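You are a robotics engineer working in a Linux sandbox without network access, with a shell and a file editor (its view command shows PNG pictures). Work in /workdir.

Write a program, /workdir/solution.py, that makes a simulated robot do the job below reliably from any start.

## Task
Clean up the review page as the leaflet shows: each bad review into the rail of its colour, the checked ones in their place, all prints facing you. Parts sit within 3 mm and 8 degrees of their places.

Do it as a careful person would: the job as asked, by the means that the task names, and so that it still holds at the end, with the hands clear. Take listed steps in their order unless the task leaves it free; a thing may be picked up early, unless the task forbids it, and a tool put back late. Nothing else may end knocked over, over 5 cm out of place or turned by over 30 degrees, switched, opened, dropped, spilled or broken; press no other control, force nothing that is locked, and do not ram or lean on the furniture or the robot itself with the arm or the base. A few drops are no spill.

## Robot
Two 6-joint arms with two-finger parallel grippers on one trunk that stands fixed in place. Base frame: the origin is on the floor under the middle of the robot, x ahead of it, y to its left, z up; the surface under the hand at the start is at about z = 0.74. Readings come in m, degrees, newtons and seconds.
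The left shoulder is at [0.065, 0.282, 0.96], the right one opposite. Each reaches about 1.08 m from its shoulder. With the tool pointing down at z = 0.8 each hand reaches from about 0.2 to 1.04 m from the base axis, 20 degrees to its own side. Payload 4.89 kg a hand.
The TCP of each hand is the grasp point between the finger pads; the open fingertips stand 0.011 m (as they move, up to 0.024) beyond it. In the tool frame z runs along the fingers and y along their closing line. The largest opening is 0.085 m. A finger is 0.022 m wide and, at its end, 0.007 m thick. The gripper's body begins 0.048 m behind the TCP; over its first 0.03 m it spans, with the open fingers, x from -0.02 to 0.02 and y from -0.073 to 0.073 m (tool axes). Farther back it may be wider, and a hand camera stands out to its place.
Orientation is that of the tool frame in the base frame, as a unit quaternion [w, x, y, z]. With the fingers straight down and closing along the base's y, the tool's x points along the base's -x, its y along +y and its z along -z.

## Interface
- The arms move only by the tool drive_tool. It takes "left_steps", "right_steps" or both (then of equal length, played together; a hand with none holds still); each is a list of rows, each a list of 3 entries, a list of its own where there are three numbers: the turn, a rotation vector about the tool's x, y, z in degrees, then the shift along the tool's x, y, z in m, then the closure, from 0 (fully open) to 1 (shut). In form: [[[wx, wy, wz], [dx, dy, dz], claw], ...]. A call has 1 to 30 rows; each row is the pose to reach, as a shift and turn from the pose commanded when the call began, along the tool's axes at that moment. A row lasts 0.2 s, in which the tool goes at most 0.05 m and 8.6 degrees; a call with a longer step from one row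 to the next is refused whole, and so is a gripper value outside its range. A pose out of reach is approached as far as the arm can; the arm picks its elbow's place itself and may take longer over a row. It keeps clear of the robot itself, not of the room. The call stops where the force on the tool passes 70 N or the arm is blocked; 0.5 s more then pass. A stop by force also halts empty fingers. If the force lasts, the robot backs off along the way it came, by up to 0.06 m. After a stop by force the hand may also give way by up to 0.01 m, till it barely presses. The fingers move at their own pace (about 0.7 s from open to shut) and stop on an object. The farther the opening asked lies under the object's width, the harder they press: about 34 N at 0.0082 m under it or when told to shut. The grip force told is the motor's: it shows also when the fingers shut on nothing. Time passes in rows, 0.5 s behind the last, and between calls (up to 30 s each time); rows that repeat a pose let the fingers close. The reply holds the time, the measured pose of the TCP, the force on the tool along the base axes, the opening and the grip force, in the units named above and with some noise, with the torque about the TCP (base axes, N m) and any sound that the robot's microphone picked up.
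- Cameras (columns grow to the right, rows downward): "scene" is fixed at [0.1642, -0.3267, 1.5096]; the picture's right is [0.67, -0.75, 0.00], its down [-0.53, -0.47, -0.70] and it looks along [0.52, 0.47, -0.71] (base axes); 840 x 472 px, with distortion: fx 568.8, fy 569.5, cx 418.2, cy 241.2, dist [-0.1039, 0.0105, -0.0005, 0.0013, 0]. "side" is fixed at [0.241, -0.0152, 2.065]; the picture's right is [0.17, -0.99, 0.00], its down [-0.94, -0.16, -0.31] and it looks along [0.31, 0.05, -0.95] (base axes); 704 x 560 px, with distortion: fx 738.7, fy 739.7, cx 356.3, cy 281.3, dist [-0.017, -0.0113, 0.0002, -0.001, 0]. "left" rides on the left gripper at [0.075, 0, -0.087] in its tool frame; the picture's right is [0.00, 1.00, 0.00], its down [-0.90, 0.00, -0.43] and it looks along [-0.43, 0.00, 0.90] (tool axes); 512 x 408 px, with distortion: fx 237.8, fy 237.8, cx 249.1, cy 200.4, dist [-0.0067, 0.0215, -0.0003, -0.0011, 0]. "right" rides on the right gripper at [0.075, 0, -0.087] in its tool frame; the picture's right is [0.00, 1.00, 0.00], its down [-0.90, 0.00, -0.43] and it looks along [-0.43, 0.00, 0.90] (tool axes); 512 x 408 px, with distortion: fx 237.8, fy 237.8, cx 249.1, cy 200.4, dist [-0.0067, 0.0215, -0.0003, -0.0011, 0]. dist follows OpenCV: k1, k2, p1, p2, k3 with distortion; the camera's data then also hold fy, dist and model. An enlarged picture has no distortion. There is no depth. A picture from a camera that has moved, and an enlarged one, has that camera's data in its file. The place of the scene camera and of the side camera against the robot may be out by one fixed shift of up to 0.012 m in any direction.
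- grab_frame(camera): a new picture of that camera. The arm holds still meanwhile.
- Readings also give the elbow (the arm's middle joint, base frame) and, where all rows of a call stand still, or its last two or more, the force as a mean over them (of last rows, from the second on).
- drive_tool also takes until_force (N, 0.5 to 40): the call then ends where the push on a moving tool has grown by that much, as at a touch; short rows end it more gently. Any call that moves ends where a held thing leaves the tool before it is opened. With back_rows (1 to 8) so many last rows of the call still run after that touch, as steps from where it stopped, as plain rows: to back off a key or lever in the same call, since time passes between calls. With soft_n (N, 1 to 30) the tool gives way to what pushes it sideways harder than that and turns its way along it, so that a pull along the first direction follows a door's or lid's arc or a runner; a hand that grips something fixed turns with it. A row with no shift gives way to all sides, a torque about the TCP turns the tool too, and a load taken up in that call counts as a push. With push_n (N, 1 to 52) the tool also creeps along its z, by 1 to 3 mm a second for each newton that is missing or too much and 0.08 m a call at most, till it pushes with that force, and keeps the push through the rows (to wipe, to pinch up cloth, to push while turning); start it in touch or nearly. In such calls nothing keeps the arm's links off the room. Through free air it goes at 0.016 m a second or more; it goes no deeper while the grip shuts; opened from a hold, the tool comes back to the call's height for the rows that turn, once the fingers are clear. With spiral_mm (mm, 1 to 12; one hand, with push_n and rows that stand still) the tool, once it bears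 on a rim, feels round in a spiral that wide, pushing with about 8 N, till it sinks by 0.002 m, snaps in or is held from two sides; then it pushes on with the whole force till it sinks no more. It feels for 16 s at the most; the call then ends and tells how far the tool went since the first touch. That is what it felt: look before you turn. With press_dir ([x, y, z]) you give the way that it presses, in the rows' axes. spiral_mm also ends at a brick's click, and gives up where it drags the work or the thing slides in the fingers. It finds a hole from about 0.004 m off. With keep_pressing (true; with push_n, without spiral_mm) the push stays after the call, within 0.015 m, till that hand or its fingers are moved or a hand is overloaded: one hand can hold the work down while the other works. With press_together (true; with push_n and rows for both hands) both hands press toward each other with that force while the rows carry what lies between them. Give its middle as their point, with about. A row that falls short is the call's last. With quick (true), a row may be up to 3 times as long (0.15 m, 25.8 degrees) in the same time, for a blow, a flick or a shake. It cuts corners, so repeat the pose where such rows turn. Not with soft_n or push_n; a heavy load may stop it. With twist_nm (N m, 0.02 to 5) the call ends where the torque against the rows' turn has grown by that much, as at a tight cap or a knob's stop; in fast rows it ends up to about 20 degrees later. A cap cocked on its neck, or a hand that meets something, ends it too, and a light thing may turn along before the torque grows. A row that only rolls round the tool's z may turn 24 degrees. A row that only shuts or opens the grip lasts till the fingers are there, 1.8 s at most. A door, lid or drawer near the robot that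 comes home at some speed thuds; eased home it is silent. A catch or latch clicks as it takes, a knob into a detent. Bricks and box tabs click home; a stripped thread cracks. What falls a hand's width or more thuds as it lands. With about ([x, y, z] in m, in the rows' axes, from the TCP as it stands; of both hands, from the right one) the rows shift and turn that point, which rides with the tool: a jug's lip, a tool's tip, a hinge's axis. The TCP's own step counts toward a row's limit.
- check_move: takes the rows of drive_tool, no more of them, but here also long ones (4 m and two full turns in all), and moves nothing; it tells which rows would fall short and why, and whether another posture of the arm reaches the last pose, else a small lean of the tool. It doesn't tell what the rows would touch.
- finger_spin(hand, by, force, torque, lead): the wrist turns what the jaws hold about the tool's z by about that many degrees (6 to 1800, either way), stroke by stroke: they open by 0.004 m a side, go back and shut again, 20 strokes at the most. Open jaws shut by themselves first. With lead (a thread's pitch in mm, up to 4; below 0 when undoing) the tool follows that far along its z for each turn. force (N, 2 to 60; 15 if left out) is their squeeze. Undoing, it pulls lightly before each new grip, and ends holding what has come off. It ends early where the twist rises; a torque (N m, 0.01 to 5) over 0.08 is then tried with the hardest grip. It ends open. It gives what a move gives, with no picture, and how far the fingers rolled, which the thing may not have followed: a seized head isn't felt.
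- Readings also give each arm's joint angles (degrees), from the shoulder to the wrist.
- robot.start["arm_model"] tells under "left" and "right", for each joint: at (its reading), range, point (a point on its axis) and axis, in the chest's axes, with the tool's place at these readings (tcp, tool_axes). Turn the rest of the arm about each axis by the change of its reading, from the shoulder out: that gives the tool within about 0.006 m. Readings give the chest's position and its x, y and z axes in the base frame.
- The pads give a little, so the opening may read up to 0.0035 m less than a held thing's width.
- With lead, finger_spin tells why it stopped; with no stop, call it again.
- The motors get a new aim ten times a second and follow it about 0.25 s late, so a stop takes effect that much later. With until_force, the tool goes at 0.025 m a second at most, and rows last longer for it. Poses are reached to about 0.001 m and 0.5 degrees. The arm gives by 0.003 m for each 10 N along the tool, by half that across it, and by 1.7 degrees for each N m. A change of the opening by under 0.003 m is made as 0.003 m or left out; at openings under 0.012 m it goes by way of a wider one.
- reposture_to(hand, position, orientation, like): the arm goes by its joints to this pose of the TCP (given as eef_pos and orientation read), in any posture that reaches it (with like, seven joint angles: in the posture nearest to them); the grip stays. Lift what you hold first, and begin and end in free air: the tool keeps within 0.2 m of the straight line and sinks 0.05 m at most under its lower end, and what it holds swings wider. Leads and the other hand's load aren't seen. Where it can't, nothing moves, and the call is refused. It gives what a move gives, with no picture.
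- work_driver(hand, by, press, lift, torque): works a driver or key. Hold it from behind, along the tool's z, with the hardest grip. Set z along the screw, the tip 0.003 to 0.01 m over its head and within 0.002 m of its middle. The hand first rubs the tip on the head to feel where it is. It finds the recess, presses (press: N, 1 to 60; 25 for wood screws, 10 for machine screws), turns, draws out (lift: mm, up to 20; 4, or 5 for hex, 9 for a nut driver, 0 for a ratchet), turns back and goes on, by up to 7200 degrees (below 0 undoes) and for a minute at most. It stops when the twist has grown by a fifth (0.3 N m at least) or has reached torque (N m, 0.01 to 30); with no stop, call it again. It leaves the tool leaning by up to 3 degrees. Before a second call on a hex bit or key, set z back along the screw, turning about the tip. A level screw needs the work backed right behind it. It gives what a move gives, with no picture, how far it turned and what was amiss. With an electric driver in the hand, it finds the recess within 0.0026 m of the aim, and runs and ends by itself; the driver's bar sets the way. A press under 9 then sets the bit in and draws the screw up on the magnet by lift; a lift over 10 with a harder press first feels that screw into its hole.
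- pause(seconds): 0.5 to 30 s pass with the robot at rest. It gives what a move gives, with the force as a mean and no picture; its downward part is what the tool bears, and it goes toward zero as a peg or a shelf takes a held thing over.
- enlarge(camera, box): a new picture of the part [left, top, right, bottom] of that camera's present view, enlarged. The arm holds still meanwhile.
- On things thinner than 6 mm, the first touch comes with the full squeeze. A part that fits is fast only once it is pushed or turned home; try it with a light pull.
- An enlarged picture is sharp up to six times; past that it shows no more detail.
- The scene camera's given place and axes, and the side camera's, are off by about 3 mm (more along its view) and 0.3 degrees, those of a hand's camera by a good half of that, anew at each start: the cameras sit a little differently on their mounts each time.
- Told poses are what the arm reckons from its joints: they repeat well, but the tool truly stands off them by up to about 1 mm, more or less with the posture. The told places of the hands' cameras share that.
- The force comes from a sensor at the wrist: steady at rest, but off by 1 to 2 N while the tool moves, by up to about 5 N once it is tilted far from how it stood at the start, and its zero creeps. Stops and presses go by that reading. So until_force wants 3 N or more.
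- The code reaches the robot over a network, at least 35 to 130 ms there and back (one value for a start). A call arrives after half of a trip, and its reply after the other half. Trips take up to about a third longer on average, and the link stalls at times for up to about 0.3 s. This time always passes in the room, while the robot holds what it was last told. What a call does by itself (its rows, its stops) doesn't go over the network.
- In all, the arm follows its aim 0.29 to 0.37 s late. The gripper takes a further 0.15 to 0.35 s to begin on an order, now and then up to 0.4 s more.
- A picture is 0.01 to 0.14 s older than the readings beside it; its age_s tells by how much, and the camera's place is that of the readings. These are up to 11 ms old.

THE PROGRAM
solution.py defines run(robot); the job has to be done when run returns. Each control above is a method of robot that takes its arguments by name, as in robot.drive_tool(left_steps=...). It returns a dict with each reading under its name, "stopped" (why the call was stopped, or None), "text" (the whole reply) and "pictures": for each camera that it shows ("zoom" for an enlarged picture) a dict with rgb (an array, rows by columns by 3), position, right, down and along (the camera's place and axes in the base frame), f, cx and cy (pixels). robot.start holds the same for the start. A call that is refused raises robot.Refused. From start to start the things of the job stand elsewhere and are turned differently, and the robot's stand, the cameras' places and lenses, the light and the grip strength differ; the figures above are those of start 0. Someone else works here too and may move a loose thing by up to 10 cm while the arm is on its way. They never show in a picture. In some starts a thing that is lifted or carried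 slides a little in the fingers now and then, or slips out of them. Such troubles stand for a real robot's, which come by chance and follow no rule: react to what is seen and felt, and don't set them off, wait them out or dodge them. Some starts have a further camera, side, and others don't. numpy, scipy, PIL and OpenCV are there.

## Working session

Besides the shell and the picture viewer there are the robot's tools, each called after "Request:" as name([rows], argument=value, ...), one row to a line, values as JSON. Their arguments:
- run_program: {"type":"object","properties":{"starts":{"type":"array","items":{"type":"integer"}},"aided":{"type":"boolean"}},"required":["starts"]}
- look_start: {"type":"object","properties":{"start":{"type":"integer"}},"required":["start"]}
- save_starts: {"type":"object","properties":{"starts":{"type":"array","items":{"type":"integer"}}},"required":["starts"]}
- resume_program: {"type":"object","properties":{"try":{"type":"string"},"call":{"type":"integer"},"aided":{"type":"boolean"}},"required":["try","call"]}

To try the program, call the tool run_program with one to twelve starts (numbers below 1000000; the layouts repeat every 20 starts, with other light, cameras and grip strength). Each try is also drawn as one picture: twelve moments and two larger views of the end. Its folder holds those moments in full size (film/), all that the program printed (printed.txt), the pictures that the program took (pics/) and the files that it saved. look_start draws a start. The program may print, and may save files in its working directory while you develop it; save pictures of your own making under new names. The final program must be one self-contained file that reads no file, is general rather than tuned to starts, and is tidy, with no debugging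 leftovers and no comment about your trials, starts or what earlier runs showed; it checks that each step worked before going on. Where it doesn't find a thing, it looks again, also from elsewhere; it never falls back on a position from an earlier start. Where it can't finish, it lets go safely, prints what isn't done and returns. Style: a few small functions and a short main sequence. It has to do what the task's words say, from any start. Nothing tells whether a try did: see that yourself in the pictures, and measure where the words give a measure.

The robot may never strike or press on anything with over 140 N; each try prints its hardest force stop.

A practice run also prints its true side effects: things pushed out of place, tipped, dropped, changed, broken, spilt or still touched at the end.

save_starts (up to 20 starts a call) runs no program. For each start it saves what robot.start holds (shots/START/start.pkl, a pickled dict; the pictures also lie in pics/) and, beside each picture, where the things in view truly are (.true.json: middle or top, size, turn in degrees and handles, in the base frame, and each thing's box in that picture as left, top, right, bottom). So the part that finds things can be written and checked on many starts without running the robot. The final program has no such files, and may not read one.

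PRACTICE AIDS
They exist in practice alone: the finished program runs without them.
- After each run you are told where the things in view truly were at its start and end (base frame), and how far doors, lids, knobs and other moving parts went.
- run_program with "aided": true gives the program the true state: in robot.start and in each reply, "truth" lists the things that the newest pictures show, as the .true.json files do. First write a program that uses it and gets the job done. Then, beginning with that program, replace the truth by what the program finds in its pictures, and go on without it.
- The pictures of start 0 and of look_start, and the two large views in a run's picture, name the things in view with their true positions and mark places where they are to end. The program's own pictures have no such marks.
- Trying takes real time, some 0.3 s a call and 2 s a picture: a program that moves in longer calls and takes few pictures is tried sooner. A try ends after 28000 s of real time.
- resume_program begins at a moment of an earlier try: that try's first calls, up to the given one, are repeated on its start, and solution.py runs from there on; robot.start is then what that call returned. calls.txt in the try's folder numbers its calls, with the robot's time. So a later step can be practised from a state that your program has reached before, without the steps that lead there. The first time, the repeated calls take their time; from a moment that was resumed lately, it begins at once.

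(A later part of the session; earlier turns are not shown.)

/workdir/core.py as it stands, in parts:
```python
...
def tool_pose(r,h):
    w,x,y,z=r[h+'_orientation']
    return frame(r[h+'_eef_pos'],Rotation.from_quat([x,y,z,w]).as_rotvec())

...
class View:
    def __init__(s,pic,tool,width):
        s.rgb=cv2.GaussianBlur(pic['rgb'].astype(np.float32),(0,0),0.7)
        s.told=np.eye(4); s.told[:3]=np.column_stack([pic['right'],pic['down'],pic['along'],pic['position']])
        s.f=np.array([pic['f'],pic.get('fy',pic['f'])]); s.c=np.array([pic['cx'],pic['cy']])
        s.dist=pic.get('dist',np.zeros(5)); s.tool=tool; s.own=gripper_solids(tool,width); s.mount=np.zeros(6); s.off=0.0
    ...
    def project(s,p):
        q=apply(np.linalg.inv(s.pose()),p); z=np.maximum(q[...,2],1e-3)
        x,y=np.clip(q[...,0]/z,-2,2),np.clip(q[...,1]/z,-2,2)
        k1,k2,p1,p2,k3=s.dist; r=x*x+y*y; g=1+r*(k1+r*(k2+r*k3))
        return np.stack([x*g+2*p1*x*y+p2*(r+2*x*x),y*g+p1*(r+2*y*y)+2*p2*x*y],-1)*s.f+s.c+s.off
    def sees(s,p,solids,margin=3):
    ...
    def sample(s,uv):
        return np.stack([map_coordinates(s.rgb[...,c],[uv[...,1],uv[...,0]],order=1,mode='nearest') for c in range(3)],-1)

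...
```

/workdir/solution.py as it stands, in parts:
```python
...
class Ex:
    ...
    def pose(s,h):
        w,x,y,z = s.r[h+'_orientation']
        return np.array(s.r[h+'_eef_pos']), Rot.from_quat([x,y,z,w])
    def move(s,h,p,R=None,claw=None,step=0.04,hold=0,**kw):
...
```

```bash
cd /workdir; grep -E "OFFSET|aim" runs/005_start0/printed.txt | awk '/OFFSET/{o=$0;n=0;next}{n++; if(n==3) print o, $0}' | cut -c1-170 | sed 's/left aim//'; grep -E "went since|mean" runs/005_start0/printed.txt
```

```text
 6.8  [0.625 0.109 0.812] at [0.6253, 0.1089, 0.812] [-0.001, -0.707, 0.707, 0.001] F [-0.1, 0.2, -0.2] M [-0.03, -0.03, 0.0] w 0.0304 0.1 None [16.8, 33.8, 0.0, 
OFFSET (0, 0) 11.6  [0.625 0.109 0.818] at [0.6245, 0.1088, 0.8179] [0.0, -0.707, 0.707, 0.001] F [0.3, 0.2, 0.0] M [-0.04, 0.03, -0.01] w 0.012 33.4 None [16.9, 
OFFSET (0.5, 0) 15.2  [0.6255 0.109  0.818 ] at [0.6254, 0.1086, 0.8182] [0.0, -0.707, 0.707, 0.001] F [-0.4, 0.7, 0.4] M [-0.1, 0.01, -0.02] w 0.012 33.9 None [1
OFFSET (1, 0) 18.7  [0.626 0.109 0.818] at [0.6255, 0.1095, 0.8266] [0.002, 0.708, -0.706, 0.001] F [0.8, 0.3, 0.0] M [-0.05, 0.1, -0.01] w 0.012 33.2 stopped in 
OFFSET (1.5, 0) 22.3  [0.6265 0.109  0.818 ] at [0.6259, 0.1083, 0.8268] [-0.002, -0.706, 0.708, 0.003] F [-0.9, -0.4, 0.7] M [0.06, 0.09, -0.03] w 0.012 33.3 sto
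OFFSET (2, 0) 25.7  [0.627 0.109 0.818] at [0.6268, 0.1092, 0.8279] [0.001, 0.708, -0.706, 0.001] F [-0.4, -0.3, -0.2] M [0.04, -0.05, 0.0] w 0.012 34.3 stopped i
OFFSET (-0.5, 0) 29.3  [0.6245 0.109  0.818 ] at [0.6245, 0.1096, 0.8181] [0.001, 0.708, -0.706, -0.002] F [0.4, -1.8, 0.5] M [-0.08, -0.03, -0.02] w 0.012 33.9 N
OFFSET (-1, 0) 32.8  [0.624 0.109 0.818] at [0.6242, 0.1088, 0.8183] [0.001, 0.708, -0.706, 0.001] F [0.5, -0.1, 0.1] M [0.02, 0.07, 0.0] w 0.012 32.9 None [16.8,
OFFSET (-1.5, 0) 36.4  [0.6235 0.109  0.818 ] at [0.624, 0.1091, 0.8184] [-0.003, 0.708, -0.707, -0.001] F [0.2, -0.5, 0.6] M [0.04, 0.02, -0.01] w 0.012 33.4 Non
OFFSET (-2, 0) 39.9  [0.623 0.109 0.818] at [0.6237, 0.109, 0.8267] [0.002, -0.705, 0.71, -0.003] F [0.5, 0.4, 0.0] M [-0.07, 0.06, -0.01] w 0.012 33.9 stopped in
OFFSET (0, 0.5) 43.5  [0.625  0.1095 0.818 ] at [0.6252, 0.1092, 0.8178] [0.0, -0.707, 0.707, -0.001] F [-3.1, 0.4, 0.8] M [-0.06, 0.15, -0.04] w 0.012 33.9 None 
OFFSET (0, 1) 47.0  [0.625 0.11  0.818] at [0.6257, 0.11, 0.827] [0.001, -0.705, 0.71, 0.002] F [0.6, -0.1, 0.0] M [-0.05, 0.07, -0.01] w 0.012 33.9 stopped in ro
OFFSET (0, 1.5) 50.5  [0.625  0.1105 0.818 ] at [0.6248, 0.1097, 0.8188] [0.001, 0.708, -0.707, 0.0] F [0.6, -3.1, 0.8] M [-0.19, 0.11, -0.01] w 0.012 34.1 None [
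OFFSET (0, 2) 54.1  [0.625 0.111 0.818] at [0.6255, 0.11, 0.8266] [0.001, 0.708, -0.707, 0.003] F [0.5, -2.3, 1.3] M [-0.19, 0.07, -0.01] w 0.012 34.2 stopped in 
OFFSET (0, -0.5) 57.7  [0.625  0.1085 0.818 ] at [0.6246, 0.1083, 0.8187] [-0.001, -0.705, 0.709, 0.001] F [0.3, 0.8, 0.8] M [-0.01, 0.02, 0.0] w 0.012 33.1 None 
OFFSET (0, -1) 61.3  [0.625 0.108 0.818] at [0.6251, 0.1082, 0.8268] [-0.001, -0.705, 0.71, -0.003] F [0.4, 0.4, 0.6] M [0.05, 0.05, 0.0] w 0.012 33.1 stopped in 
OFFSET (0, -1.5) 64.7  [0.625  0.1075 0.818 ] at [0.6248, 0.1071, 0.8277] [0.0, 0.708, -0.707, -0.001] F [0.0, 0.9, 1.4] M [-0.01, 0.04, -0.02] w 0.012 33.7 stopp
OFFSET (0, -2) 68.3  [0.625 0.107 0.818] at [0.6251, 0.1078, 0.8268] [0.0, 0.708, -0.707, -0.001] F [0.2, 0.3, 0.9] M [0.08, 0.0, 0.0] w 0.012 33.6 stopped in row
left_mean force: [-1.17, 0.23, 3.87]
the left tool went since the first touch: [0.0, 0.0, -0.014]
left_mean force: [-0.55, -1.7, 5.78]
left_joint angles: [17.2, 33.8, 0.0, 97.4, 131.3, 90.8, 107. l went since the first touch: [-0.0005, -0.0015, 0.0003]
left_mean force: [0.09, 1.14, 4.35]
the left tool went since the first touch: [-0.0001, 0.0008, -0.0147]
```

```bash
cd /workdir; cat > col.py <<'E'
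from core import *
import pickle,json,collections
D=collections.defaultdict(list)
for s in range(20):
    st=pickle.load(open(f'shots/{s}/start.pkl','rb'))
    for h in ('left','right'):
        v=View(st['pictures'][h],tool_pose(st,h),0.085); v.off=-0.5
        th=json.load(open(f'shots/{s}/pics/000_{h}.true.json'))['things']
        rgb=v.rgb
        mx=rgb.max(2); sat=1-rgb.min(2)/np.maximum(mx,1)
        m=(sat<0.25)&(mx>90)&(mx<245); wb=np.median(rgb[m]/rgb[m].mean(1,keepdims=True),0)
        D['wb'].append(wb)
        pts=[(t['name'],np.array(t['centre'])+[0,0,.029]) for t in th if t['name'].endswith('tile')]
        b=[np.array(t['centre']) for t in th if t['name']=='fake review tile' and t['centre'][2]>0.8]
        if b: 
            o=b[0]+[0,0.031,-0.071]
            pts+=[('wood',o+[-0.014,y,0.025]) for y in(-.09,.09)]+[('redrail',o+[0.023-0.01,0.239,.062]),('orail',o+[-0.045,0.239,.046]),('blrail',o+[-0.113,0.239,.03])]
        for n,p in pts:
            if v.sees(p[None],[])[0]:
                c=v.sample(v.project(p[None]))[0]
                D[n].append(np.r_[cv2.cvtColor(c[None,None]/255,cv2.COLOR_RGB2HSV)[0,0],cv2.cvtColor((c/wb)[None,None].astype('f')/255,cv2.COLOR_RGB2HSV)[0,0]])
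np.set_printoptions(precision=2,suppress=True,linewidth=150)
for n,a in D.items():
    a=np.array(a)
    if n!='wb': a[:,[0,3]]=(a[:,[0,3]]+60)%360-60
    print(n,len(a)); print(np.percentile(a,[1,10,50,90,99],axis=0).T)
E
python3 col.py
```

```text
wb 40
[[0.94 0.97 1.02 1.06 1.08]
 [0.99 1.   1.01 1.02 1.03]
 [0.92 0.93 0.96 1.01 1.04]]
fake review tile 52
[[17.84 19.91 22.68 27.01 28.27]
 [ 0.49  0.56  0.67  0.75  0.85]
 [ 0.85  0.91  0.96  1.    1.  ]
 [17.07 19.66 21.86 25.89 27.89]
 [ 0.48  0.56  0.65  0.73  0.83]
 [ 0.85  0.89  0.94  1.01  1.06]]
spam tile 81
[[1.37 2.29 3.9  5.97 7.19]
 [0.65 0.68 0.75 0.82 0.84]
 [0.71 0.8  0.91 0.98 1.  ]
 [1.51 2.14 2.93 5.14 6.  ]
 [0.63 0.67 0.74 0.8  0.83]
 [0.72 0.78 0.89 0.97 1.05]]
complaint tile 59
[[216.47 217.12 218.83 220.48 221.54]
 [  0.6    0.63   0.71   0.75   0.8 ]
 [  0.69   0.78   0.87   0.93   0.98]
 [217.9  218.56 219.99 221.12 222.18]
 [  0.62   0.67   0.72   0.77   0.8 ]
 [  0.73   0.81   0.9    0.95   0.99]]
wood 73
[[30.31 31.13 33.59 36.44 38.78]
 [ 0.12  0.33  0.52  0.65  0.7 ]
 [ 0.39  0.45  0.55  0.68  0.83]
 [21.05 30.35 32.96 35.17 37.16]
 [ 0.16  0.3   0.5   0.61  0.68]
 [ 0.4   0.43  0.56  0.68  0.87]]
redrail 20
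[[2.1  3.02 4.4  6.67 7.14]
 [0.74 0.75 0.8  0.84 0.85]
 [0.65 0.74 0.88 0.93 0.97]
 [2.44 2.71 3.68 5.67 6.32]
 [0.7  0.75 0.8  0.83 0.83]
 [0.68 0.74 0.87 0.93 0.97]]
orail 20
[[18.62 21.98 25.37 28.13 28.53]
 [ 0.58  0.68  0.79  0.85  0.9 ]
 [ 0.8   0.88  0.99  1.    1.  ]
 [17.16 22.18 24.84 27.22 28.66]
 [ 0.55  0.67  0.77  0.85  0.89]
 [ 0.83  0.87  0.95  1.03  1.05]]
blrail 20
[[215.05 217.48 219.09 220.26 221.35]
 [  0.55   0.58   0.7    0.8    0.83]
 [  0.69   0.71   0.82   0.96   0.99]
 [217.85 217.91 219.98 222.45 223.24]
 [  0.59   0.62   0.72   0.8    0.82]
 [  0.69   0.74   0.87   1.     1.02]]
five-star tile 84
[[114.92 119.17 126.33 131.46 135.25]
 [  0.38   0.5    0.59   0.65   0.7 ]
 [  0.54   0.58   0.67   0.76   0.81]
 [122.36 124.56 128.59 130.75 132.54]
 [  0.39   0.51   0.59   0.65   0.7 ]
 [  0.52   0.58   0.66   0.76   0.81]]
four-star tile 69
[[41.28 43.   46.3  50.   51.4 ]
 [ 0.45  0.51  0.63  0.77  0.85]
 [ 0.85  0.89  0.95  0.99  1.  ]
 [44.08 44.49 46.29 48.37 49.37]
 [ 0.41  0.49  0.62  0.75  0.84]
 [ 0.83  0.88  0.92  1.01  1.04]]
```

```bash
cd /workdir; df -h . | tail -1; cat > main.py <<'E'
"""Clean up the review page: bad reviews into the coloured rails, checked ones onto the page."""
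import itertools

import cv2
import numpy as np
from scipy.ndimage import map_coordinates
from scipy.spatial.transform import Rotation

# Sizes of the parts in metres. A part's x runs through a tile from its print to its back, z is up.
TABLE_Z = 0.74
TILE = np.array([0.012, 0.050, 0.058])
SLOT = np.array([0.013, 0.051, 0.016])
PITCH, RAIL_WIDTH, PLATE_HEIGHT = 0.062, 0.028, 0.008
# Plates: middle (x, y) and size (x, y). Rails: x, y, height, slots, own colour, colour of the tiles due there.
PAGE_PLATE = (-0.045, 0.103, 0.210, 0.484)
PAGE_RAILS = [(0.023, 0.239, 0.062, 3, "red", "red"), (-0.045, 0.239, 0.046, 2, "orange", "orange"),
              (-0.113, 0.239, 0.030, 2, "blue", "blue"), (0.0, 0.0, 0.058, 4, None, "green"),
              (-0.075, 0.0, 0.036, 3, None, "yellow")]
HOLDER_PLATE = (0.0, 0.0, 0.178, 0.193)
HOLDER_RAILS = [(x, 0.0, 0.028, n, None, None) for x, n in ((-0.068, 2), (0.0, 2), (0.068, 3))]
HUES = {"red": (-20, 12), "orange": (14, 31), "yellow": (39, 64), "green": (100, 150), "blue": (205, 240)}

GRIP_HEIGHT = 0.019  # of the TCP over a tile's middle
TRAVEL_Z = TABLE_Z + 0.165
AJAR, SHUT = 0.64, 1.0
MIDDLE_BOX = [128, 50, 384, 254]
TILE_BOX = [166, 120, 346, 330]


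class Trouble(Exception):
    """A step that didn't work."""


# ---------------------------------------------------------------- geometry

CORNERS = np.array(list(itertools.product((-0.5, 0.5), repeat=3)))
BOX_EDGES = np.array([(a, b) for a in range(8) for b in range(a) if abs(CORNERS[a] - CORNERS[b]).sum() == 1])


def frame(shift=(0, 0, 0), turn=(0, 0, 0)):
    pose = np.eye(4)
    pose[:3, :3] = cv2.Rodrigues(np.asarray(turn, float))[0]
    pose[:3, 3] = shift
    return pose


def spin(degrees):
    return frame(turn=(0, 0, np.radians(degrees)))


def up(height):
    return frame((0, 0, height))


def apply(pose, points):
    return np.asarray(points) @ pose[:3, :3].T + pose[:3, 3]


def turn_of(pose):
    return Rotation.from_matrix(pose[:3, :3]).as_rotvec()


def heading(pose):
    return np.degrees(np.arctan2(-pose[0, 1], pose[1, 1]))


def box_edges(pose, size):
    return apply(pose, CORNERS * size)[BOX_EDGES]


def outline(pose, size):
    corners = apply(pose, np.array([(-1, -1, 0), (-1, 1, 0), (1, 1, 0), (1, -1, 0)]) * (size[0] / 2, size[1] / 2, 0))
    return np.stack([corners, np.roll(corners, 1, axis=0)], axis=1)


inv = np.linalg.inv
DOWN = frame(turn=(0, np.pi, 0))
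GRIP = up(GRIP_HEIGHT) @ spin(90) @ DOWN  # the tool in a tile's frame


def tool_at(position, yaw):
    return frame(position) @ spin(yaw) @ DOWN


# ---------------------------------------------------------------- the parts

class Slot:
    def __init__(self, rack, seat, due):
        self.rack, self.seat, self.due = rack, seat, due
        self.colour, self.reversed = None, False

    def pose(self, hand):
        """Where a tile sits in this slot, as that hand's camera has measured it."""
        return self.rack.pose(hand) @ self.seat


class Rack:
    """A plate with slotted rails: the review page or the tile holder."""

    def __init__(self, name, plate, rails):
        self.name, self.plate, self.rails = name, plate, rails
        self.poses, self.latest = {}, None
        self.slots = [Slot(self, frame((x, y + ((n - 1) / 2 - k) * PITCH, top - SLOT[2] + TILE[2] / 2)), due)
                      for x, y, top, n, _, due in rails for k in range(n)]

    def pose(self, hand):
        return self.poses.get(hand, self.latest)

    def set_pose(self, hand, pose):
        self.poses[hand] = self.latest = pose

    def boxes(self):
        """Rails and tiles as (pose, size, colour) in the rack's frame."""
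        rails = [(frame((x, y, (top + PLATE_HEIGHT) / 2)), np.array([RAIL_WIDTH, n * PITCH + 0.004, top - PLATE_HEIGHT]), colour)
                 for x, y, top, n, colour, _ in self.rails]
        return rails + [(slot.seat, TILE, slot.colour) for slot in self.slots if slot.colour]

    def edges(self):
        edges = [box_edges(pose, size) for pose, size, _ in self.boxes()]
        edges += [outline(slot.seat @ up(SLOT[2] - TILE[2] / 2), SLOT) for slot in self.slots if not slot.colour]
        return np.concatenate(edges + [outline(frame((*self.plate[:2], PLATE_HEIGHT)), self.plate[2:])])

    def solids(self, pose):
        return [(pose @ box, size) for box, size, _ in self.boxes()]


# ---------------------------------------------------------------- seeing

def gripper_solids(tool, width):
    solids = [(tool @ up(-0.09), (0.07, 0.09, 0.06))]
    for side in (-1, 1):
        solids.append((tool @ frame((0, side * (width / 2 + 0.008), 0)), (0.026, 0.016, 0.052)))
        solids.append((tool @ frame((0, side * (width / 2 + 0.041), -0.045)), (0.046, 0.08, 0.06)))
    return solids


def colour_masks(rgb):
    """For each tile colour the pixels that show it, after a white balance on the greyish ones."""
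    value = rgb.max(axis=2)
    grey = rgb[(rgb.min(axis=2) > 0.75 * value) & (value > 90) & (value < 245)]
    cast = np.median(grey / grey.mean(axis=1, keepdims=True), axis=0) if len(grey) > 2000 else 1
    hue, saturation, _ = cv2.split(cv2.cvtColor((rgb / cast / 255).astype(np.float32), cv2.COLOR_RGB2HSV))
    hue = (hue + 60) % 360 - 60
    vivid = (saturation > 0.38) & (value > 35)
    return {name: (vivid & (hue > low) & (hue < high)).astype(np.float32) for name, (low, high) in HUES.items()}


class View:
    """One picture of a hand's camera."""

    def __init__(self, picture, hand):
        self.hand, self.tool = hand, hand.tool
        self.rgb = cv2.GaussianBlur(picture["rgb"].astype(np.float32), (0, 0), 0.7)
        self.masks = colour_masks(self.rgb)
        self.told = np.eye(4)
        self.told[:3] = np.column_stack([picture[key] for key in ("right", "down", "along", "position")])
        self.focal = np.array([picture["f"], picture.get("fy", picture["f"])])
        self.centre = np.array([picture["cx"], picture["cy"]]) - 0.5
        self.distortion = picture.get("dist", np.zeros(5))
        self.gripper = gripper_solids(hand.tool, hand.width)

    @property
    def pose(self):
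        return self.told @ self.hand.mount

    def project(self, points):
        local = apply(inv(self.pose), points)
        x, y = (np.clip(local[..., k] / np.maximum(local[..., 2], 1e-3), -1.6, 1.6) for k in (0, 1))
        k1, k2, p1, p2, k3 = self.distortion
        r = x * x + y * y
        gain = 1 + r * (k1 + r * (k2 + r * k3))
        bent = [x * gain + 2 * p1 * x * y + p2 * (r + 2 * x * x), y * gain + 2 * p2 * x * y + p1 * (r + 2 * y * y)]
        return np.stack(bent, axis=-1) * self.focal + self.centre

    def sees(self, points, solids=()):
        """Which points lie in the picture, hidden neither by the solids nor by the gripper."""
        pixels = self.project(points)
        seen = ((pixels > 3) & (pixels < np.array(self.rgb.shape[1::-1]) - 4)).all(axis=-1)
        for pose, size in [*solids, *self.gripper]:
            eye = apply(inv(pose), self.pose[:3, 3])
            rays = apply(inv(pose), points) - eye + 1e-12
            half = np.asarray(size) / 2 - 0.0002
            a, b = (-half - eye) / rays, (half - eye) / rays
            near, far = np.minimum(a, b).max(axis=-1), np.maximum(a, b).min(axis=-1)
            seen &= (near >= far) | (near >= 1) | (far <= 0)
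        return seen

    def sample(self, image, pixels):
        if image.ndim == 3:
            return np.stack([self.sample(image[..., k], pixels) for k in range(3)], axis=-1)
        return map_coordinates(image, [pixels[..., 1], pixels[..., 0]], order=1)

    def match(self, edges, solids, reach):
        """Pair short visible pieces of the edges with the picture's edges within reach (m) of them."""
        runs = edges[:, 1] - edges[:, 0]
        counts = np.maximum(np.round(np.linalg.norm(runs, axis=1) / 0.008).astype(int), 1)
        index = np.repeat(np.arange(len(edges)), counts)
        part = np.concatenate([(np.arange(n) + 0.5) / n for n in counts])
        parts = part[:, None] + np.linspace(-0.35, 0.35, 7) / counts[index, None]
        points = edges[index, 0, None] + parts[..., None] * runs[index, None]
        pixels = self.project(points)
        along = pixels[:, -1] - pixels[:, 0]
        keep = self.sees(points[:, ::3], solids).all(axis=1) & (np.linalg.norm(along, axis=1) > 2)
        index, part, points, pixels, along = (a[keep] for a in (index, part, points, pixels, along))
        normal = along[:, ::-1] * (-1, 1) / np.linalg.norm(along, axis=1, keepdims=True)
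        scale = self.focal[0] / np.maximum(apply(inv(self.pose), points[:, 3])[:, 2], 0.02)
        limit = np.maximum(reach * scale, 2)[:, None]
        count = int(2 * limit.max(initial=2)) + 3
        steps = np.arange(-count, count + 1) / 2
        profile = self.sample(self.rgb, pixels[:, :, None] + steps[:, None] * normal[:, None, None]).mean(axis=1)
        slope = np.linalg.norm(profile[:, 2:] - profile[:, :-2], axis=-1)
        before, middle, after, steps = slope[:, :-2], slope[:, 1:-1], slope[:, 2:], steps[2:-2]
        peaks = (middle >= before) & (middle > after) & (middle > 3) & (abs(steps) <= limit)
        best = np.arange(len(index)), (peaks * np.sqrt(middle) * np.exp(-(steps / limit) ** 2)).argmax(axis=1)
        bend = np.minimum((before - 2 * middle + after)[best], -1e-6)
        shift = peaks[best] * (steps[best[1]] + 0.25 * (before - after)[best] / bend)
        weight = peaks[best] * np.minimum(middle[best] / 15, 1)
        return index, part, pixels[:, 3] + shift[:, None] * normal, normal / scale[:, None], weight


def fit_edges(model, spread, views, reaches):
    """Find the values, zero give or take spread, at which model(values) lies on the views' edges.

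    Gives them and the share of the visible edges that the pictures bear out."""
    spread = np.asarray(spread, float)
    values = np.zeros(len(spread))
    for reach in reaches:
        edges, solids = model(values)
        matches = [view.match(edges, solids, reach) for view in views]

        def misses(trial):
            ends = model(trial)[0]
            return np.concatenate([
                ((view.project(ends[i, 0] + part[:, None] * (ends[i, 1] - ends[i, 0])) - target) * normal).sum(axis=1)
                for view, (i, part, target, normal, _) in zip(views, matches)])

        trust = np.concatenate([match[4] for match in matches])
        miss = misses(values)
        slopes = np.column_stack([(misses(values + nudge) - miss) / 1e-5 for nudge in 1e-5 * np.eye(len(values))])
        step = np.zeros(len(values))
        for _ in range(8):
            weight = trust / (1 + ((miss + slopes @ step) * 4 / reach) ** 2) / 0.0005 ** 2
            step = -np.linalg.solve(slopes.T @ (slopes * weight[:, None]) + np.diag(spread ** -2),
                                    slopes.T @ (weight * miss) + values / spread ** 2)
        values = values + step
    good = (abs(misses(values)) < 0.0006) & (trust > 0)
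    return values, good.sum() / max(len(good), 12)


def moved(pose, values):
    """The pose shifted by x, y, z and turned about z, both in its own axes."""
    return pose @ frame(values[:3], (0, 0, values[3]))


def fit_rack(rack, guess, views, reaches, spread=(0.01, 0.01, 1e-6, 0.1), hidden_by=()):
    edges = rack.edges()

    def model(values):
        pose = moved(guess, values)
        return apply(pose, edges), rack.solids(pose) + list(hidden_by)

    values, support = fit_edges(model, spread, views, reaches)
    return moved(guess, values), support


def rack_guesses(view, patches, count=6):
    """Poses at which coloured patches (x, y, z, length, width, colours) best cover those colours in the view."""
    cell, radius = 0.003, 125
    grid = np.stack(np.meshgrid(np.arange(0.25, 1.05, cell), np.arange(-0.75, 0.75, cell), indexing="ij"), axis=-1)
    around = cell * np.stack(np.meshgrid(*2 * [np.arange(-radius, radius + 1)], indexing="ij"), axis=-1)
    layers = {}
    for *_, z, _, _, colours in patches:
        if (z, colours) not in layers:
            pixels = view.project(np.dstack([grid, np.full(grid.shape[:2], TABLE_Z + z)]))
            layers[z, colours] = view.sample(sum(view.masks[colour] for colour in colours), pixels)
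    found = []
    for yaw in range(-40, 41, 4):
        local, score = around @ spin(yaw)[:2, :2], 0
        for key, layer in layers.items():
            kernel = np.zeros(around.shape[:2], np.float32)
            for x, y, z, length, width, colours in patches:
                if (z, colours) == key:
                    beyond = (abs(local - (x, y)) - (width / 2, length / 2)).max(axis=-1)
                    kernel += (beyond < 0) - 0.2 * (beyond < 0.02)
            score = score + cv2.filter2D(layer, -1, kernel, borderType=cv2.BORDER_CONSTANT)
        score = cv2.GaussianBlur(score, (0, 0), 1.5)
        for _ in range(3):
            i, j = np.unravel_index(score.argmax(), score.shape)
            found.append((score[i, j], frame((*grid[i, j], TABLE_Z)) @ spin(yaw)))
            score[max(i - 8, 0):i + 9, max(j - 8, 0):j + 9] = -np.inf
    return [pose for _, pose in sorted(found, key=lambda item: -item[0])[:count]]


def face_points(pose, columns=48, rows=30):
    """A grid over the upper part of the tile face that looks along the pose's -x."""
    y, z = np.meshgrid(np.linspace(0.022, -0.022, columns), np.linspace(0.026, -0.002, rows))
    return apply(pose, np.stack([np.full_like(y, -TILE[0] / 2), y, z], axis=-1))


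def top_points(pose):
    x, y = np.meshgrid(np.linspace(-0.004, 0.004, 5), np.linspace(-0.022, 0.022, 15))
    return apply(pose, np.stack([x, y, np.full_like(x, TILE[2] / 2)], axis=-1))


def colour_at(view, points):
    """The tile colour that most of the points show, if there is one."""
    pixels = view.project(points)
    shares = {colour: view.sample(mask, pixels).mean() for colour, mask in view.masks.items()}
    best = max(shares, key=shares.get)
    return best if shares[best] > 0.6 else None


def print_strength(view, pose):
    """Contrast of the fine marks on a tile's face: stars and letters, but no shadow."""
    face = view.sample(view.rgb, view.project(face_points(pose)))
    disc = cv2.getStructuringElement(cv2.MORPH_ELLIPSE, (9, 9))
    marks = cv2.morphologyEx(face, cv2.MORPH_CLOSE, disc) - cv2.morphologyEx(face, cv2.MORPH_OPEN, disc)
    return np.percentile(marks.max(axis=-1), 80) / np.median(face.max(axis=-1))


# ---------------------------------------------------------------- moving

class Hand:
    def __init__(self, robot, name):
        self.robot, self.name, self.claw = robot, name, 0.0
        self.mount = np.eye(4)  # from the camera's told pose to its true one
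        self.read(robot.start)

    def read(self, reply):
        w, x, y, z = reply[self.name + "_orientation"]
        self.tool = frame(reply[self.name + "_eef_pos"], Rotation.from_quat([x, y, z, w]).as_rotvec())
        self.width, self.stopped = reply[self.name + "_width"], reply["stopped"]

    def drive(self, poses, **options):
        rows = [[np.degrees(turn_of(step)).tolist(), step[:3, 3].tolist(), self.claw]
                for step in inv(self.tool) @ np.array(poses)]
        self.read(self.robot.drive_tool(**{self.name + "_steps": rows}, **options))

    def move(self, *goals, claw=None, pace=0.035, **options):
        """Go through the goals in straight lines; the wrist turns by way of its middle position."""
        self.claw = self.claw if claw is None else claw
        path = [self.tool]
        for goal in goals:
            start, yaw = path[-1], heading(goal) - heading(path[-1])
            rest = turn_of(inv(spin(yaw) @ start) @ goal)
            shift = goal[:3, 3] - start[:3, 3]
            count = int(max(np.linalg.norm(shift) / pace, (abs(yaw) + np.degrees(np.linalg.norm(rest))) / 8)) + 1
            for part in np.arange(1, count + 1) / count:
                path.append(spin(part * yaw) @ start @ frame(turn=part * rest))
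                path[-1][:3, 3] = start[:3, 3] + part * shift
        path = path[1:] + ([] if options else path[-1:])
        for first in range(0, len(path), 20):
            self.drive(path[first:first + 20], **options)
            if self.stopped:
                break
        return not self.stopped

    def travel(self, goal, claw=None):
        """Go to the goal over the tops of all tiles."""
        height = max(TRAVEL_Z, min(self.tool[2, 3], goal[2, 3]))
        corners = [up(height - pose[2, 3]) @ pose for pose in (self.tool, goal) if pose[2, 3] < height - 0.002]
        if not self.move(*corners, goal, claw=claw):
            raise Trouble(f"the {self.name} arm was stopped: {self.stopped}")

    def grip(self, claw):
        self.claw = claw
        self.drive([self.tool] * 2)

    def look(self, box=None):
        if box is None:
            return View(self.robot.grab_frame(camera=self.name)["pictures"][self.name], self)
        return View(self.robot.enlarge(camera=self.name, box=box)["pictures"]["zoom"], self)

    def holds(self):
        return self.claw == SHUT and 0.007 < self.width < 0.016

    def park(self):
        self.travel(tool_at((0.48, 0.56 if self.name == "left" else -0.56, 1.08), 0), claw=0.0)


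# ---------------------------------------------------------------- the steps of the job

def find_rack(hand, rack, patches):
    """Search for a rack from where the hand is, then from places above the table."""
    side = 1 if hand.name == "left" else -1
    for place in (None, (0.56, 0.2 * side, 1.1), (0.62, 0.0, 1.1), (0.62, 0.35 * side, 1.1)):
        if place:
            hand.travel(tool_at(place, 0), claw=0.0)
        view = hand.look()
        fits = [fit_rack(rack, guess, [view], (0.01, 0.006, 0.003, 0.002)) for guess in rack_guesses(view, patches)]
        pose, support = max(fits, key=lambda fit: fit[1])
        print("find", rack.name, pose[:3, 3].round(4), round(heading(pose), 1), [round(f[1], 2) for f in fits])
        if support > 0.3:
            rack.poses.clear()
            return rack.set_pose(hand, pose)
    raise Trouble(f"the {rack.name} can't be found")


def calibrate(hand, page, middle):
    """Measure the page, and how the camera sits on the hand, from three sides."""
    guess, views = page.pose(hand), []
    for yaw, height in ((-90, 0.19), (0, 0.23), (90, 0.17)):
        hand.travel(guess @ tool_at((*middle, height), yaw))
        views += [hand.look(), hand.look(MIDDLE_BOX)]
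    edges = page.edges()

    def model(values):
        hand.mount = frame(values[4:7], values[7:])
        pose = moved(guess, values)
        return apply(pose, edges), page.solids(pose)

    spread = [0.01, 0.01, 0.001, 0.05] + 3 * [0.002] + 3 * [0.004]
    values, support = fit_edges(model, spread, views, (0.006, 0.004, 0.002, 0.001, 0.001))
    model(values)
    page.set_pose(hand, moved(guess, values))
    print("calibrate", hand.name, page.pose(hand)[:3, 3].round(4), (values * 1000).round(2), round(support, 2))
    if support < 0.5:
        raise Trouble("the page isn't where it seemed to be")


def read_rail(hand, rack, rail):
    """Look at a rail from the front; note the colour and the facing of the tile in each slot."""
    x, y, top, *_ = rail
    slots = [slot for slot in rack.slots if slot.seat[0, 3] == x and abs(slot.seat[1, 3] - y) < 0.12]
    hand.travel(rack.pose(hand) @ tool_at((x - 0.075, y, max(top + 0.11, 0.15)), 0), claw=0.0)
    view = hand.look()
    for slot in slots:
        pose = slot.pose(hand)
        slot.colour = colour_at(view, top_points(pose))
        strength = print_strength(view, pose)
        slot.reversed = strength < 0.12
        print("read", rack.name, slot.seat[:2, 3].round(3), slot.colour, round(strength, 3), view.sees(face_points(pose)).mean().round(2))


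def relocate(hand, rack, view, hidden_by=()):
    pose, support = fit_rack(rack, rack.pose(hand), [view], (0.004, 0.002, 0.001), hidden_by=hidden_by)
    print("  relocate", rack.name, ((inv(rack.pose(hand)) @ pose)[:3, 3] * 1000).round(2), round(heading(pose), 2), round(support, 2))
    if support > 0.45:
        rack.set_pose(hand, pose)
    return support > 0.45


def measure_held(hand, held, view):
    """The tile's pose in the tool's frame."""
    def pose(values):
        return view.tool @ held @ frame(values[:3], values[3:])

    def model(values):
        return box_edges(pose(values), TILE), [(pose(values), TILE)]

    values, support = fit_edges(model, (0.001, 0.005, 0.005, 0.1, 0.005, 0.005), [view], (0.004, 0.002, 0.001, 0.001))
    print("  held", (values[:3] * 1000).round(2), np.degrees(values[3:]).round(2), round(support, 2), hand.width)
    return inv(view.tool) @ pose(values)


def pick(hand, slot, patches):
    for _ in range(3):
        grip = spin(180 * slot.reversed) @ GRIP
        hand.travel(slot.pose(hand) @ up(0.06) @ grip, claw=AJAR)
        if relocate(hand, slot.rack, hand.look()):
            break
        find_rack(hand, slot.rack, patches)
    else:
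        raise Trouble("lost the rack")
    goal = slot.pose(hand) @ grip
    hand.move(up(0.04) @ goal)
    if not hand.move(goal, until_force=6, pace=0.01):
        raise Trouble("blocked on the way down")
    hand.grip(SHUT)
    if not hand.holds():
        raise Trouble(f"no tile in the fingers {hand.width}")
    held = inv(hand.tool) @ slot.pose(hand) @ spin(180 * slot.reversed)
    hand.move(up(0.025) @ hand.tool, pace=0.008)
    slot.colour = None
    return held


def place(hand, held, slot):
    for attempt in range(3):
        hand.travel(slot.pose(hand) @ up(SLOT[2] + 0.012) @ inv(held))
        if not hand.holds():
            hand.look()
            hand.robot.grab_frame(camera="scene")
            raise Trouble(f"dropped {hand.width}")
        held = measure_held(hand, held, hand.look(TILE_BOX))
        relocate(hand, slot.rack, hand.look(), [(hand.tool @ held, TILE + 0.002)])
        goal = slot.pose(hand) @ inv(held)
        hand.move(up(SLOT[2] + 0.003) @ goal)
        hand.move(up(-0.003) @ goal, until_force=6, pace=0.005)
        print("  pushed", ((inv(slot.pose(hand)) @ hand.tool @ held)[:3, 3] * 1000).round(2))
        if hand.tool[2, 3] > goal[2, 3] + 0.003:
            hand.drive([hand.tool] * 3, push_n=8, spiral_mm=3)
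            print("  spiral", ((inv(slot.pose(hand)) @ hand.tool @ held)[:3, 3] * 1000).round(2), hand.stopped)
        if hand.tool[2, 3] < goal[2, 3] + 0.003:
            hand.grip(AJAR)
            slot.colour, slot.reversed = slot.due, False
            hand.move(up(0.045) @ hand.tool, pace=0.015)
            return
        hand.move(up(0.015) @ hand.tool, pace=0.008)
    raise Trouble("doesn't go in")


def run(robot):
    left, right = Hand(robot, "left"), Hand(robot, "right")
    page, holder = Rack("page", PAGE_PLATE, PAGE_RAILS), Rack("holder", HOLDER_PLATE, HOLDER_RAILS)
    for slot in page.slots[7:] + holder.slots:
        slot.colour = "unknown"
    patches = {page: [(x, y, top - 0.01, n * PITCH, RAIL_WIDTH, (colour,)) for x, y, top, n, colour, _ in PAGE_RAILS if colour],
               holder: [(x, y, 0.06, n * PITCH - 0.012, 0.018, ("green", "yellow")) for x, y, top, n, *_ in HOLDER_RAILS]}
    try:
        find_rack(left, page, patches[page])
        find_rack(right, holder, patches[holder])
        right.park()
        calibrate(left, page, (-0.04, 0.16))
        for rail in PAGE_RAILS[3:]:
            read_rail(left, page, rail)
        for hand, rack, slots in ((left, page, page.slots[:7]), (right, holder, page.slots[7:])):
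            if hand is right:
                left.park()
                calibrate(right, page, (-0.04, 0.12))
                find_rack(right, holder, patches[holder]) if False else None
                right.travel(holder.pose(right) @ tool_at((0, 0, 0.22), 0))
                find_rack(right, holder, patches[holder])
                for rail in HOLDER_RAILS:
                    read_rail(right, holder, rail)
            for slot in slots:
                source = next((s for s in rack.slots if s.colour == slot.due != s.due), None)
                if source is None:
                    raise Trouble("no tile")
                print("move", slot.due, rack.name, source.seat[:2, 3], source.reversed)
                place(hand, pick(hand, source, patches[rack]), slot)
        for rail in PAGE_RAILS[3:]:
            read_rail(right, page, rail)
        right.park()
    except Trouble as trouble:
        print("Not done:", trouble)
E
cat > devtail.py <<'E'


import pickle as _pickle, time as _time
_run = run
class _Spy:
    def __init__(s, robot):
        s._r = robot; s.start = robot.start; s.Refused = robot.Refused; s.log = [('start', {}, {k: v for k, v in robot.start.items() if k != 'pictures'})]
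    def __getattr__(s, n):
        def f(**kw):
            r = getattr(s._r, n)(**kw)
            s.log.append((n, kw, {k: v for k, v in r.items() if k != 'pictures'}))
            t = r.get('text', '')
            for line in t.split('\n'):
                if any(w in line for w in ('sound', 'thud', 'heard', 'left the tool', 'slid', 'slip')): print('   ## call', len(s.log) - 1, line)
            if r.get('stopped') and 'changed by as much' not in r['stopped'] and 'sank and bears' not in r['stopped']: print('   ## call', len(s.log) - 1, r['stopped'])
            return r
        return f
def run(robot):
    spy = _Spy(robot); t0 = _time.process_time()
    try: _run(spy)
    finally:
        _pickle.dump(spy.log, open('log.pkl', 'wb')); print('cpu', round(_time.process_time() - t0, 1))
E
cat main.py devtail.py > solution.py
cat > t_find.py <<'E'
from main import *
import pickle,json,glob,time
class R: pass
for s in range(20):
    r=R(); r.start=pickle.load(open(f'shots/{s}/start.pkl','rb'))
    th=[t for f in glob.glob(f'shots/{s}/pics/*.true.json') for t in json.load(open(f))['things']]
    page, holder = Rack("page", PAGE_PLATE, PAGE_RAILS), Rack("holder", HOLDER_PLATE, HOLDER_RAILS)
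    for slot in page.slots[7:] + holder.slots: slot.colour = "unknown"
    patches = {page: [(x, y, top - 0.01, n * PITCH, RAIL_WIDTH, (colour,)) for x, y, top, n, colour, _ in PAGE_RAILS if colour],
               holder: [(x, y, 0.06, n * PITCH - 0.012, 0.018, ("green", "yellow")) for x, y, top, n, *_ in HOLDER_RAILS]}
    true={page:np.array([t['centre'] for t in th if t['name']=='fake review tile' and t['centre'][2]>0.8][0])[:2]+[0,.031],holder:np.array(([t['centre'] for t in th if t['name']=='tile holder']or[[.578,-.156,0]])[0])[:2]}
    for h,rack in (('left',page),('right',holder)):
        t=time.time();v=View(r.start['pictures'][h],Hand(r,h)); G=rack_guesses(v,patches[rack])
        fits=[fit_rack(rack, g, [v], (0.01, 0.006, 0.003, 0.002)) for g in G]
        p,q=max(fits,key=lambda f:f[1])
        print(s,h,((G[0][:2,3]-true[rack])*1000).round(0),round(heading(G[0])),((p[:2,3]-true[rack])*1000).round(1),round(heading(p),1),[round(float(f[1]),2) for f in fits],round(time.time()-t,1))
E
python3 t_find.py
```

```text
/dev/vda        252G  1.6G   80G   2% /
0 left [ 0. -1.] 0 [-1.  -0.7] -0.2 [0.54, 0.21, 0.17, 0.18, 0.15, 0.14] 1.5
0 right [-2. -2.] -4 [-0.5 -1.2] -2.6 [0.56, 0.57, 0.13, 0.15, 0.57, 0.15] 0.8
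1 left [ 2. -1.] 0 [ 0.4 -0.7] -0.2 [0.66, 0.16, 0.13, 0.16, 0.14, 0.13] 2.0
1 right [-2. -5.] -4 [ 0.4 -3.4] -2.1 [0.54, 0.55, 0.54, 0.54, 0.16, 0.2] 1.1
2 left [-1. -1.] 0 [-0.9 -0.7] -0.1 [0.37, 0.21, 0.19, 0.15, 0.16, 0.28] 2.2
2 right [-3. -2.] -4 [-0.2 -1.6] 1.4 [0.67, 0.67, 0.66, 0.18, 0.67, 0.43] 1.1
3 left [-1.  2.] 0 [-0.6  2.2] -0.1 [0.61, 0.16, 0.2, 0.14, 0.15, 0.35] 1.8
3 right [-2. -3.] -4 [ 1.7 -0.4] 2.0 [0.18, 0.66, 0.19, 0.66, 0.66, 0.24] 0.8
4 left [-2. -3.] 0 [-1.9 -0.5] -0.0 [0.61, 0.15, 0.19, 0.11, 0.13, 0.39] 1.4
4 right [ 1. -2.] -4 [-2.4 -1.6] -4.8 [0.39, 0.39, 0.4, 0.17, 0.15, 0.17] 0.9
5 left [0. 0.] 0 [0.4 0.5] -0.1 [0.5, 0.18, 0.19, 0.14, 0.18, 0.12] 1.5
5 right [-3.  1.] -8 [0.5 1.2] -5.9 [0.7, 0.69, 0.69, 0.69, 0.19, 0.24] 0.7
6 left [0. 1.] 0 [-0.5  1.1] -0.1 [0.61, 0.15, 0.16, 0.13, 0.13, 0.41] 1.4
6 right [0. 1.] -4 [2.2 2. ] -2.7 [0.66, 0.66, 0.66, 0.64, 0.44, 0.41] 0.9
7 left [4. 1.] 0 [0.  0.3] -0.1 [0.47, 0.34, 0.19, 0.13, 0.15, 0.14] 1.6
7 right [-1.  1.] -4 [-0.1  1. ] -1.5 [0.63, 0.63, 0.64, 0.64, 0.18, 0.15] 0.7
8 left [3. 0.] 0 [ 1.4 -1.8] -0.1 [0.51, 0.19, 0.19, 0.14, 0.12, 0.11] 1.5
8 right [-2.  0.] -4 [1.  1.2] -0.6 [0.61, 0.61, 0.62, 0.6, 0.21, 0.19] 0.7
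9 left [-1.  0.] 0 [ 1.3 -0.3] 0.1 [0.56, 0.17, 0.17, 0.15, 0.14, 0.39] 1.4
9 right [0. 0.] 4 [-0.4  1.6] 2.1 [0.53, 0.54, 0.53, 0.52, 0.32, 0.37] 0.7
10 left [4. 2.] 0 [0.2 1.2] 0.0 [0.49, 0.17, 0.33, 0.14, 0.18, 0.15] 1.3
10 right [0. 0.] -4 [2.2 0.7] -2.0 [0.57, 0.58, 0.2, 0.59, 0.17, 0.18] 0.7
11 left [ 0. -2.] 0 [-1.  1.] -0.1 [0.74, 0.18, 0.15, 0.17, 0.15, 0.14] 1.3
11 right [-5. -4.] -4 [-0.9 -0.1] -4.0 [0.64, 0.64, 0.22, 0.65, 0.35, 0.19] 0.8
12 left [-1.  2.] 0 [0.8 1.4] 0.1 [0.72, 0.15, 0.22, 0.16, 0.14, 0.54] 1.5
12 right [-1.  3.] -4 [-0.6  2.1] -2.3 [0.59, 0.59, 0.59, 0.58, 0.17, 0.37] 0.7
13 left [-2. -2.] 0 [-1.2 -2.2] -0.0 [0.64, 0.16, 0.19, 0.14, 0.13, 0.42] 1.7
13 right [-3. -1.] -4 [-1.3  0.3] -0.1 [0.48, 0.49, 0.5, 0.51, 0.53, 0.32] 0.8
14 left [-2.  3.] 0 [-1.4  1.5] 0.1 [0.75, 0.2, 0.19, 0.18, 0.19, 0.55] 1.7
14 right [1. 1.] -4 [3.3 0.2] -2.5 [0.69, 0.7, 0.7, 0.7, 0.17, 0.42] 1.0
15 left [3. 1.] 0 [0.6 1.8] -0.1 [0.55, 0.21, 0.18, 0.12, 0.13, 0.15] 1.6
15 right [-3. -2.] 4 [-0.  -0.8] 2.5 [0.46, 0.45, 0.44, 0.45, 0.19, 0.21] 0.7
16 left [ 1. -2.] 0 [ 0.7 -1.6] 0.0 [0.69, 0.19, 0.24, 0.17, 0.16, 0.51] 1.4
16 right [ 0. -1.] -8 [-0.2 -1.6] -6.3 [0.57, 0.56, 0.57, 0.56, 0.36, 0.35] 0.7
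17 left [1. 0.] 0 [ 2.3 -0.8] -0.0 [0.56, 0.19, 0.17, 0.16, 0.16, 0.38] 1.5
17 right [-2. -3.] -4 [-0.5 -3.2] -0.5 [0.5, 0.5, 0.49, 0.5, 0.5, 0.33] 0.8
18 left [ 0. -1.] 0 [-0.5 -1.6] -0.2 [0.75, 0.16, 0.15, 0.14, 0.15, 0.14] 1.5
18 right [-1. -1.] 4 [-0.4 -1.5] 3.8 [0.64, 0.65, 0.18, 0.57, 0.65, 0.15] 0.8
19 left [2. 1.] 0 [1.1 0.3] -0.1 [0.61, 0.18, 0.17, 0.16, 0.14, 0.44] 1.5
19 right [0. 0.] -4 [-0.4  1.5] -5.0 [0.61, 0.6, 0.63, 0.61, 0.39, 0.44] 0.8
```

Request:
run_program(starts=[0,1], aided=true)

```text
start 0: the program ran to its end; ended at 61 s after 30 calls; force stops 0; side effects: none; picture: runs/006_start0/film.png
truly, at the start (base frame, m): fake review tile middle [0.625, 0.171, 0.789], turned -90.0 degrees; spam tile middle [0.625, 0.109, 0.789], turned -90.0 degrees; complaint tile middle [0.625, 0.047, 0.789], turned -90.0 degrees; spam tile middle [0.7, 0.202, 0.811], turned -90.0 degrees; complaint tile middle [0.7, 0.14, 0.811], turned -90.0 degrees; fake review tile middle [0.7, 0.078, 0.811], turned -90.0 degrees; spam tile middle [0.7, 0.016, 0.811], turned -90.0 degrees; five-star tile middle [0.563, -0.126, 0.781], turned -93.0 degrees; four-star tile middle [0.56, -0.188, 0.781], turned -93.0 degrees; four-star tile middle [0.631, -0.129, 0.781], turned 87.0 degrees; five-star tile middle [0.628, -0.191, 0.781], turned -93.0 degrees; five-star tile middle [0.7, -0.101, 0.781], turned -93.0 degrees; four-star tile middle [0.698, -0.163, 0.781], turned -93.0 degrees; five-star tile middle [0.695, -0.225, 0.781], turned 87.0 degrees; tile holder middle [0.63, -0.16, 0.754], turned -93.0 degrees; leaflet middle [0.904, 0.139, 0.873], turned -96.0 degrees
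truly, at the end (base frame, m): fake review tile middle [0.625, 0.171, 0.789], turned -90.0 degrees; spam tile middle [0.723, 0.41, 0.815], turned -90.0 degrees; complaint tile middle [0.625, 0.047, 0.789], turned -90.0 degrees; spam tile middle [0.7, 0.202, 0.811], turned -90.0 degrees; complaint tile middle [0.7, 0.14, 0.811], turned -90.0 degrees; fake review tile middle [0.7, 0.078, 0.811], turned -90.0 degrees; spam tile middle [0.7, 0.016, 0.811], turned -90.0 degrees; five-star tile middle [0.563, -0.126, 0.781], turned -93.0 degrees; four-star tile middle [0.56, -0.188, 0.781], turned -93.0 degrees; four-star tile middle [0.631, -0.129, 0.781], turned 87.0 degrees; five-star tile middle [0.628, -0.191, 0.781], turned -93.0 degrees; five-star tile middle [0.7, -0.101, 0.781], turned -93.0 degrees; four-star tile middle [0.698, -0.163, 0.781], turned -93.0 degrees; five-star tile middle [0.695, -0.225, 0.781], turned 87.0 degrees; dusting brush middle [0.755, 0.605, 0.797], turned -90.0 degrees; caddy middle [0.57, 0.67, 0.757], turned -90.0 degrees
find page [0.699  0.1084 0.74  ] -0.2 [np.float64(0.52), np.float64(0.21), np.float64(0.16), np.float64(0.16), np.float64(0.16), np.float64(0.15)]
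find holder [ 0.6294 -0.1613  0.74  ] -2.6 [np.float64(0.53), np.float64(0.53), np.float64(0.13), np.float64(0.14), np.float64(0.53), np.float64(0.14)]
calibrate left [0.6996 0.1074 0.7394] [ 0.63 -0.97 -0.63 -0.63 -0.31  1.18 -1.94  1.58 -1.56 -1.03] 0.88
read page [0.    0.093] None 0.372 0.0
read page [0.    0.031] blue 0.471 1.0
read page [ 0.    -0.031] orange 0.307 1.0
read page [ 0.    -0.093] None 0.398 0.0
read page [-0.075  0.062] orange 0.265 0.71
read page [-0.075  0.   ] red 0.395 1.0
read page [-0.075 -0.062] blue 0.425 0.67
move red page [-0.075  0.   ] False
  relocate page [ 0.54 -0.15 -0.  ] -0.15 0.82
  held [-0.13  1.44 -0.96] [-0.54 -0.01 -0.01] 1.0 0.012
  relocate page [-1.52  0.21 -0.  ] -0.23 0.92
  pushed [ 0.63  0.72 12.86]
  spiral [-0.72  0.72 -1.26] None
Not done: no tile
cpu 4.9

start 1: the program ran to its end; ended at 45 s after 29 calls; force stops 0; side effects: none; picture: runs/006_start1/film.png
truly, at the start (base frame, m): fake review tile middle [0.575, 0.171, 0.789], turned -90.0 degrees; spam tile middle [0.575, 0.109, 0.789], turned -90.0 degrees; complaint tile middle [0.575, 0.047, 0.789], turned -90.0 degrees; spam tile middle [0.65, 0.202, 0.811], turned -90.0 degrees; complaint tile middle [0.65, 0.14, 0.811], turned -90.0 degrees; fake review tile middle [0.65, 0.078, 0.811], turned -90.0 degrees; spam tile middle [0.65, 0.016, 0.811], turned -90.0 degrees; five-star tile middle [0.524, -0.115, 0.781], turned -92.0 degrees; four-star tile middle [0.522, -0.177, 0.781], turned -92.0 degrees; four-star tile middle [0.592, -0.117, 0.781], turned 88.0 degrees; five-star tile middle [0.59, -0.179, 0.781], turned -92.0 degrees; five-star tile middle [0.661, -0.088, 0.781], turned -92.0 degrees; four-star tile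 middle [0.659, -0.15, 0.781], turned -92.0 degrees; five-star tile middle [0.657, -0.212, 0.781], turned 88.0 degrees; tile holder middle [0.591, -0.148, 0.754], turned -92.0 degrees
truly, at the end (base frame, m): fake review tile middle [0.575, 0.171, 0.789], turned -90.0 degrees; spam tile middle [0.673, 0.41, 0.815], turned -90.0 degrees; complaint tile middle [0.575, 0.047, 0.789], turned -90.0 degrees; spam tile middle [0.65, 0.202, 0.811], turned -90.0 degrees; complaint tile middle [0.65, 0.14, 0.811], turned -90.0 degrees; fake review tile middle [0.65, 0.078, 0.811], turned -90.0 degrees; spam tile middle [0.65, 0.016, 0.811], turned -90.0 degrees; five-star tile middle [0.524, -0.115, 0.781], turned -92.0 degrees; four-star tile middle [0.522, -0.177, 0.781], turned -92.0 degrees; four-star tile middle [0.592, -0.117, 0.781], turned 88.0 degrees; five-star tile middle [0.59, -0.179, 0.781], turned -92.0 degrees; five-star tile middle [0.661, -0.088, 0.781], turned -92.0 degrees; four-star tile middle [0.659, -0.15, 0.781], turned -92.0 degrees; five-star tile middle [0.657, -0.212, 0.781], turned 88.0 degrees; dusting brush middle [0.705, 0.605, 0.797], turned -90.0 degrees; caddy middle [0.52, 0.67, 0.757], turned -90.0 degrees
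find page [0.6504 0.1084 0.74  ] -0.2 [np.float64(0.65), np.float64(0.15), np.float64(0.13), np.float64(0.18), np.float64(0.15), np.float64(0.12)]
find holder [ 0.5914 -0.1513  0.74  ] -2.0 [np.float64(0.55), np.float64(0.55), np.float64(0.56), np.float64(0.56), np.float64(0.13), np.float64(0.16)]
calibrate left [0.6488 0.1086 0.7391] [-1.6   0.17 -0.94  0.05  1.43 -1.   -1.43  0.97 -3.42 -0.46] 0.91
read page [0.    0.093] None 0.535 0.0
read page [0.    0.031] blue 0.405 1.0
read page [ 0.    -0.031] orange 0.344 1.0
read page [ 0.    -0.093] None 0.383 0.0
read page [-0.075  0.062] orange 0.305 0.68
read page [-0.075  0.   ] red 0.442 1.0
read page [-0.075 -0.062] blue 0.405 0.67
move red page [-0.075  0.   ] False
  relocate page [ 0.6  -0.25 -0.  ] -0.17 0.82
  held [-0.9  -0.08  0.58] [ 1.14 -0.03  0.  ] 0.96 0.012
  relocate page [-1.21  0.32 -0.  ] -0.17 0.92
  pushed [-0.05  0.31  0.99]
Not done: no tile
cpu 4.8
```

```bash
cd /workdir; python3 - <<'E'
s=open('main.py').read()
s=s.replace('''    hand.travel(rack.pose(hand) @ tool_at((x - 0.075, y, max(top + 0.11, 0.15)), 0), claw=0.0)
    view = hand.look()
''','''    hand.travel(rack.pose(hand) @ tool_at((x - 0.04, y, top + 0.125), 0) @ frame(turn=(0, -0.35, 0)), claw=0.0)
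    view = hand.look([96, 70, 416, 270])
''')
open('main.py','w').write(s)
E
cat main.py devtail.py > solution.py
cat > ev.py <<'E'
import sys,pickle,glob,numpy as np,re
def final(run):
    L=pickle.load(open(run+'/log.pkl','rb')); return L
for run in sys.argv[1:]:
    print('==',run); 
    print(open(run+'/printed.txt').read().replace('np.float64',''))
E
```

```text
(no output)
```

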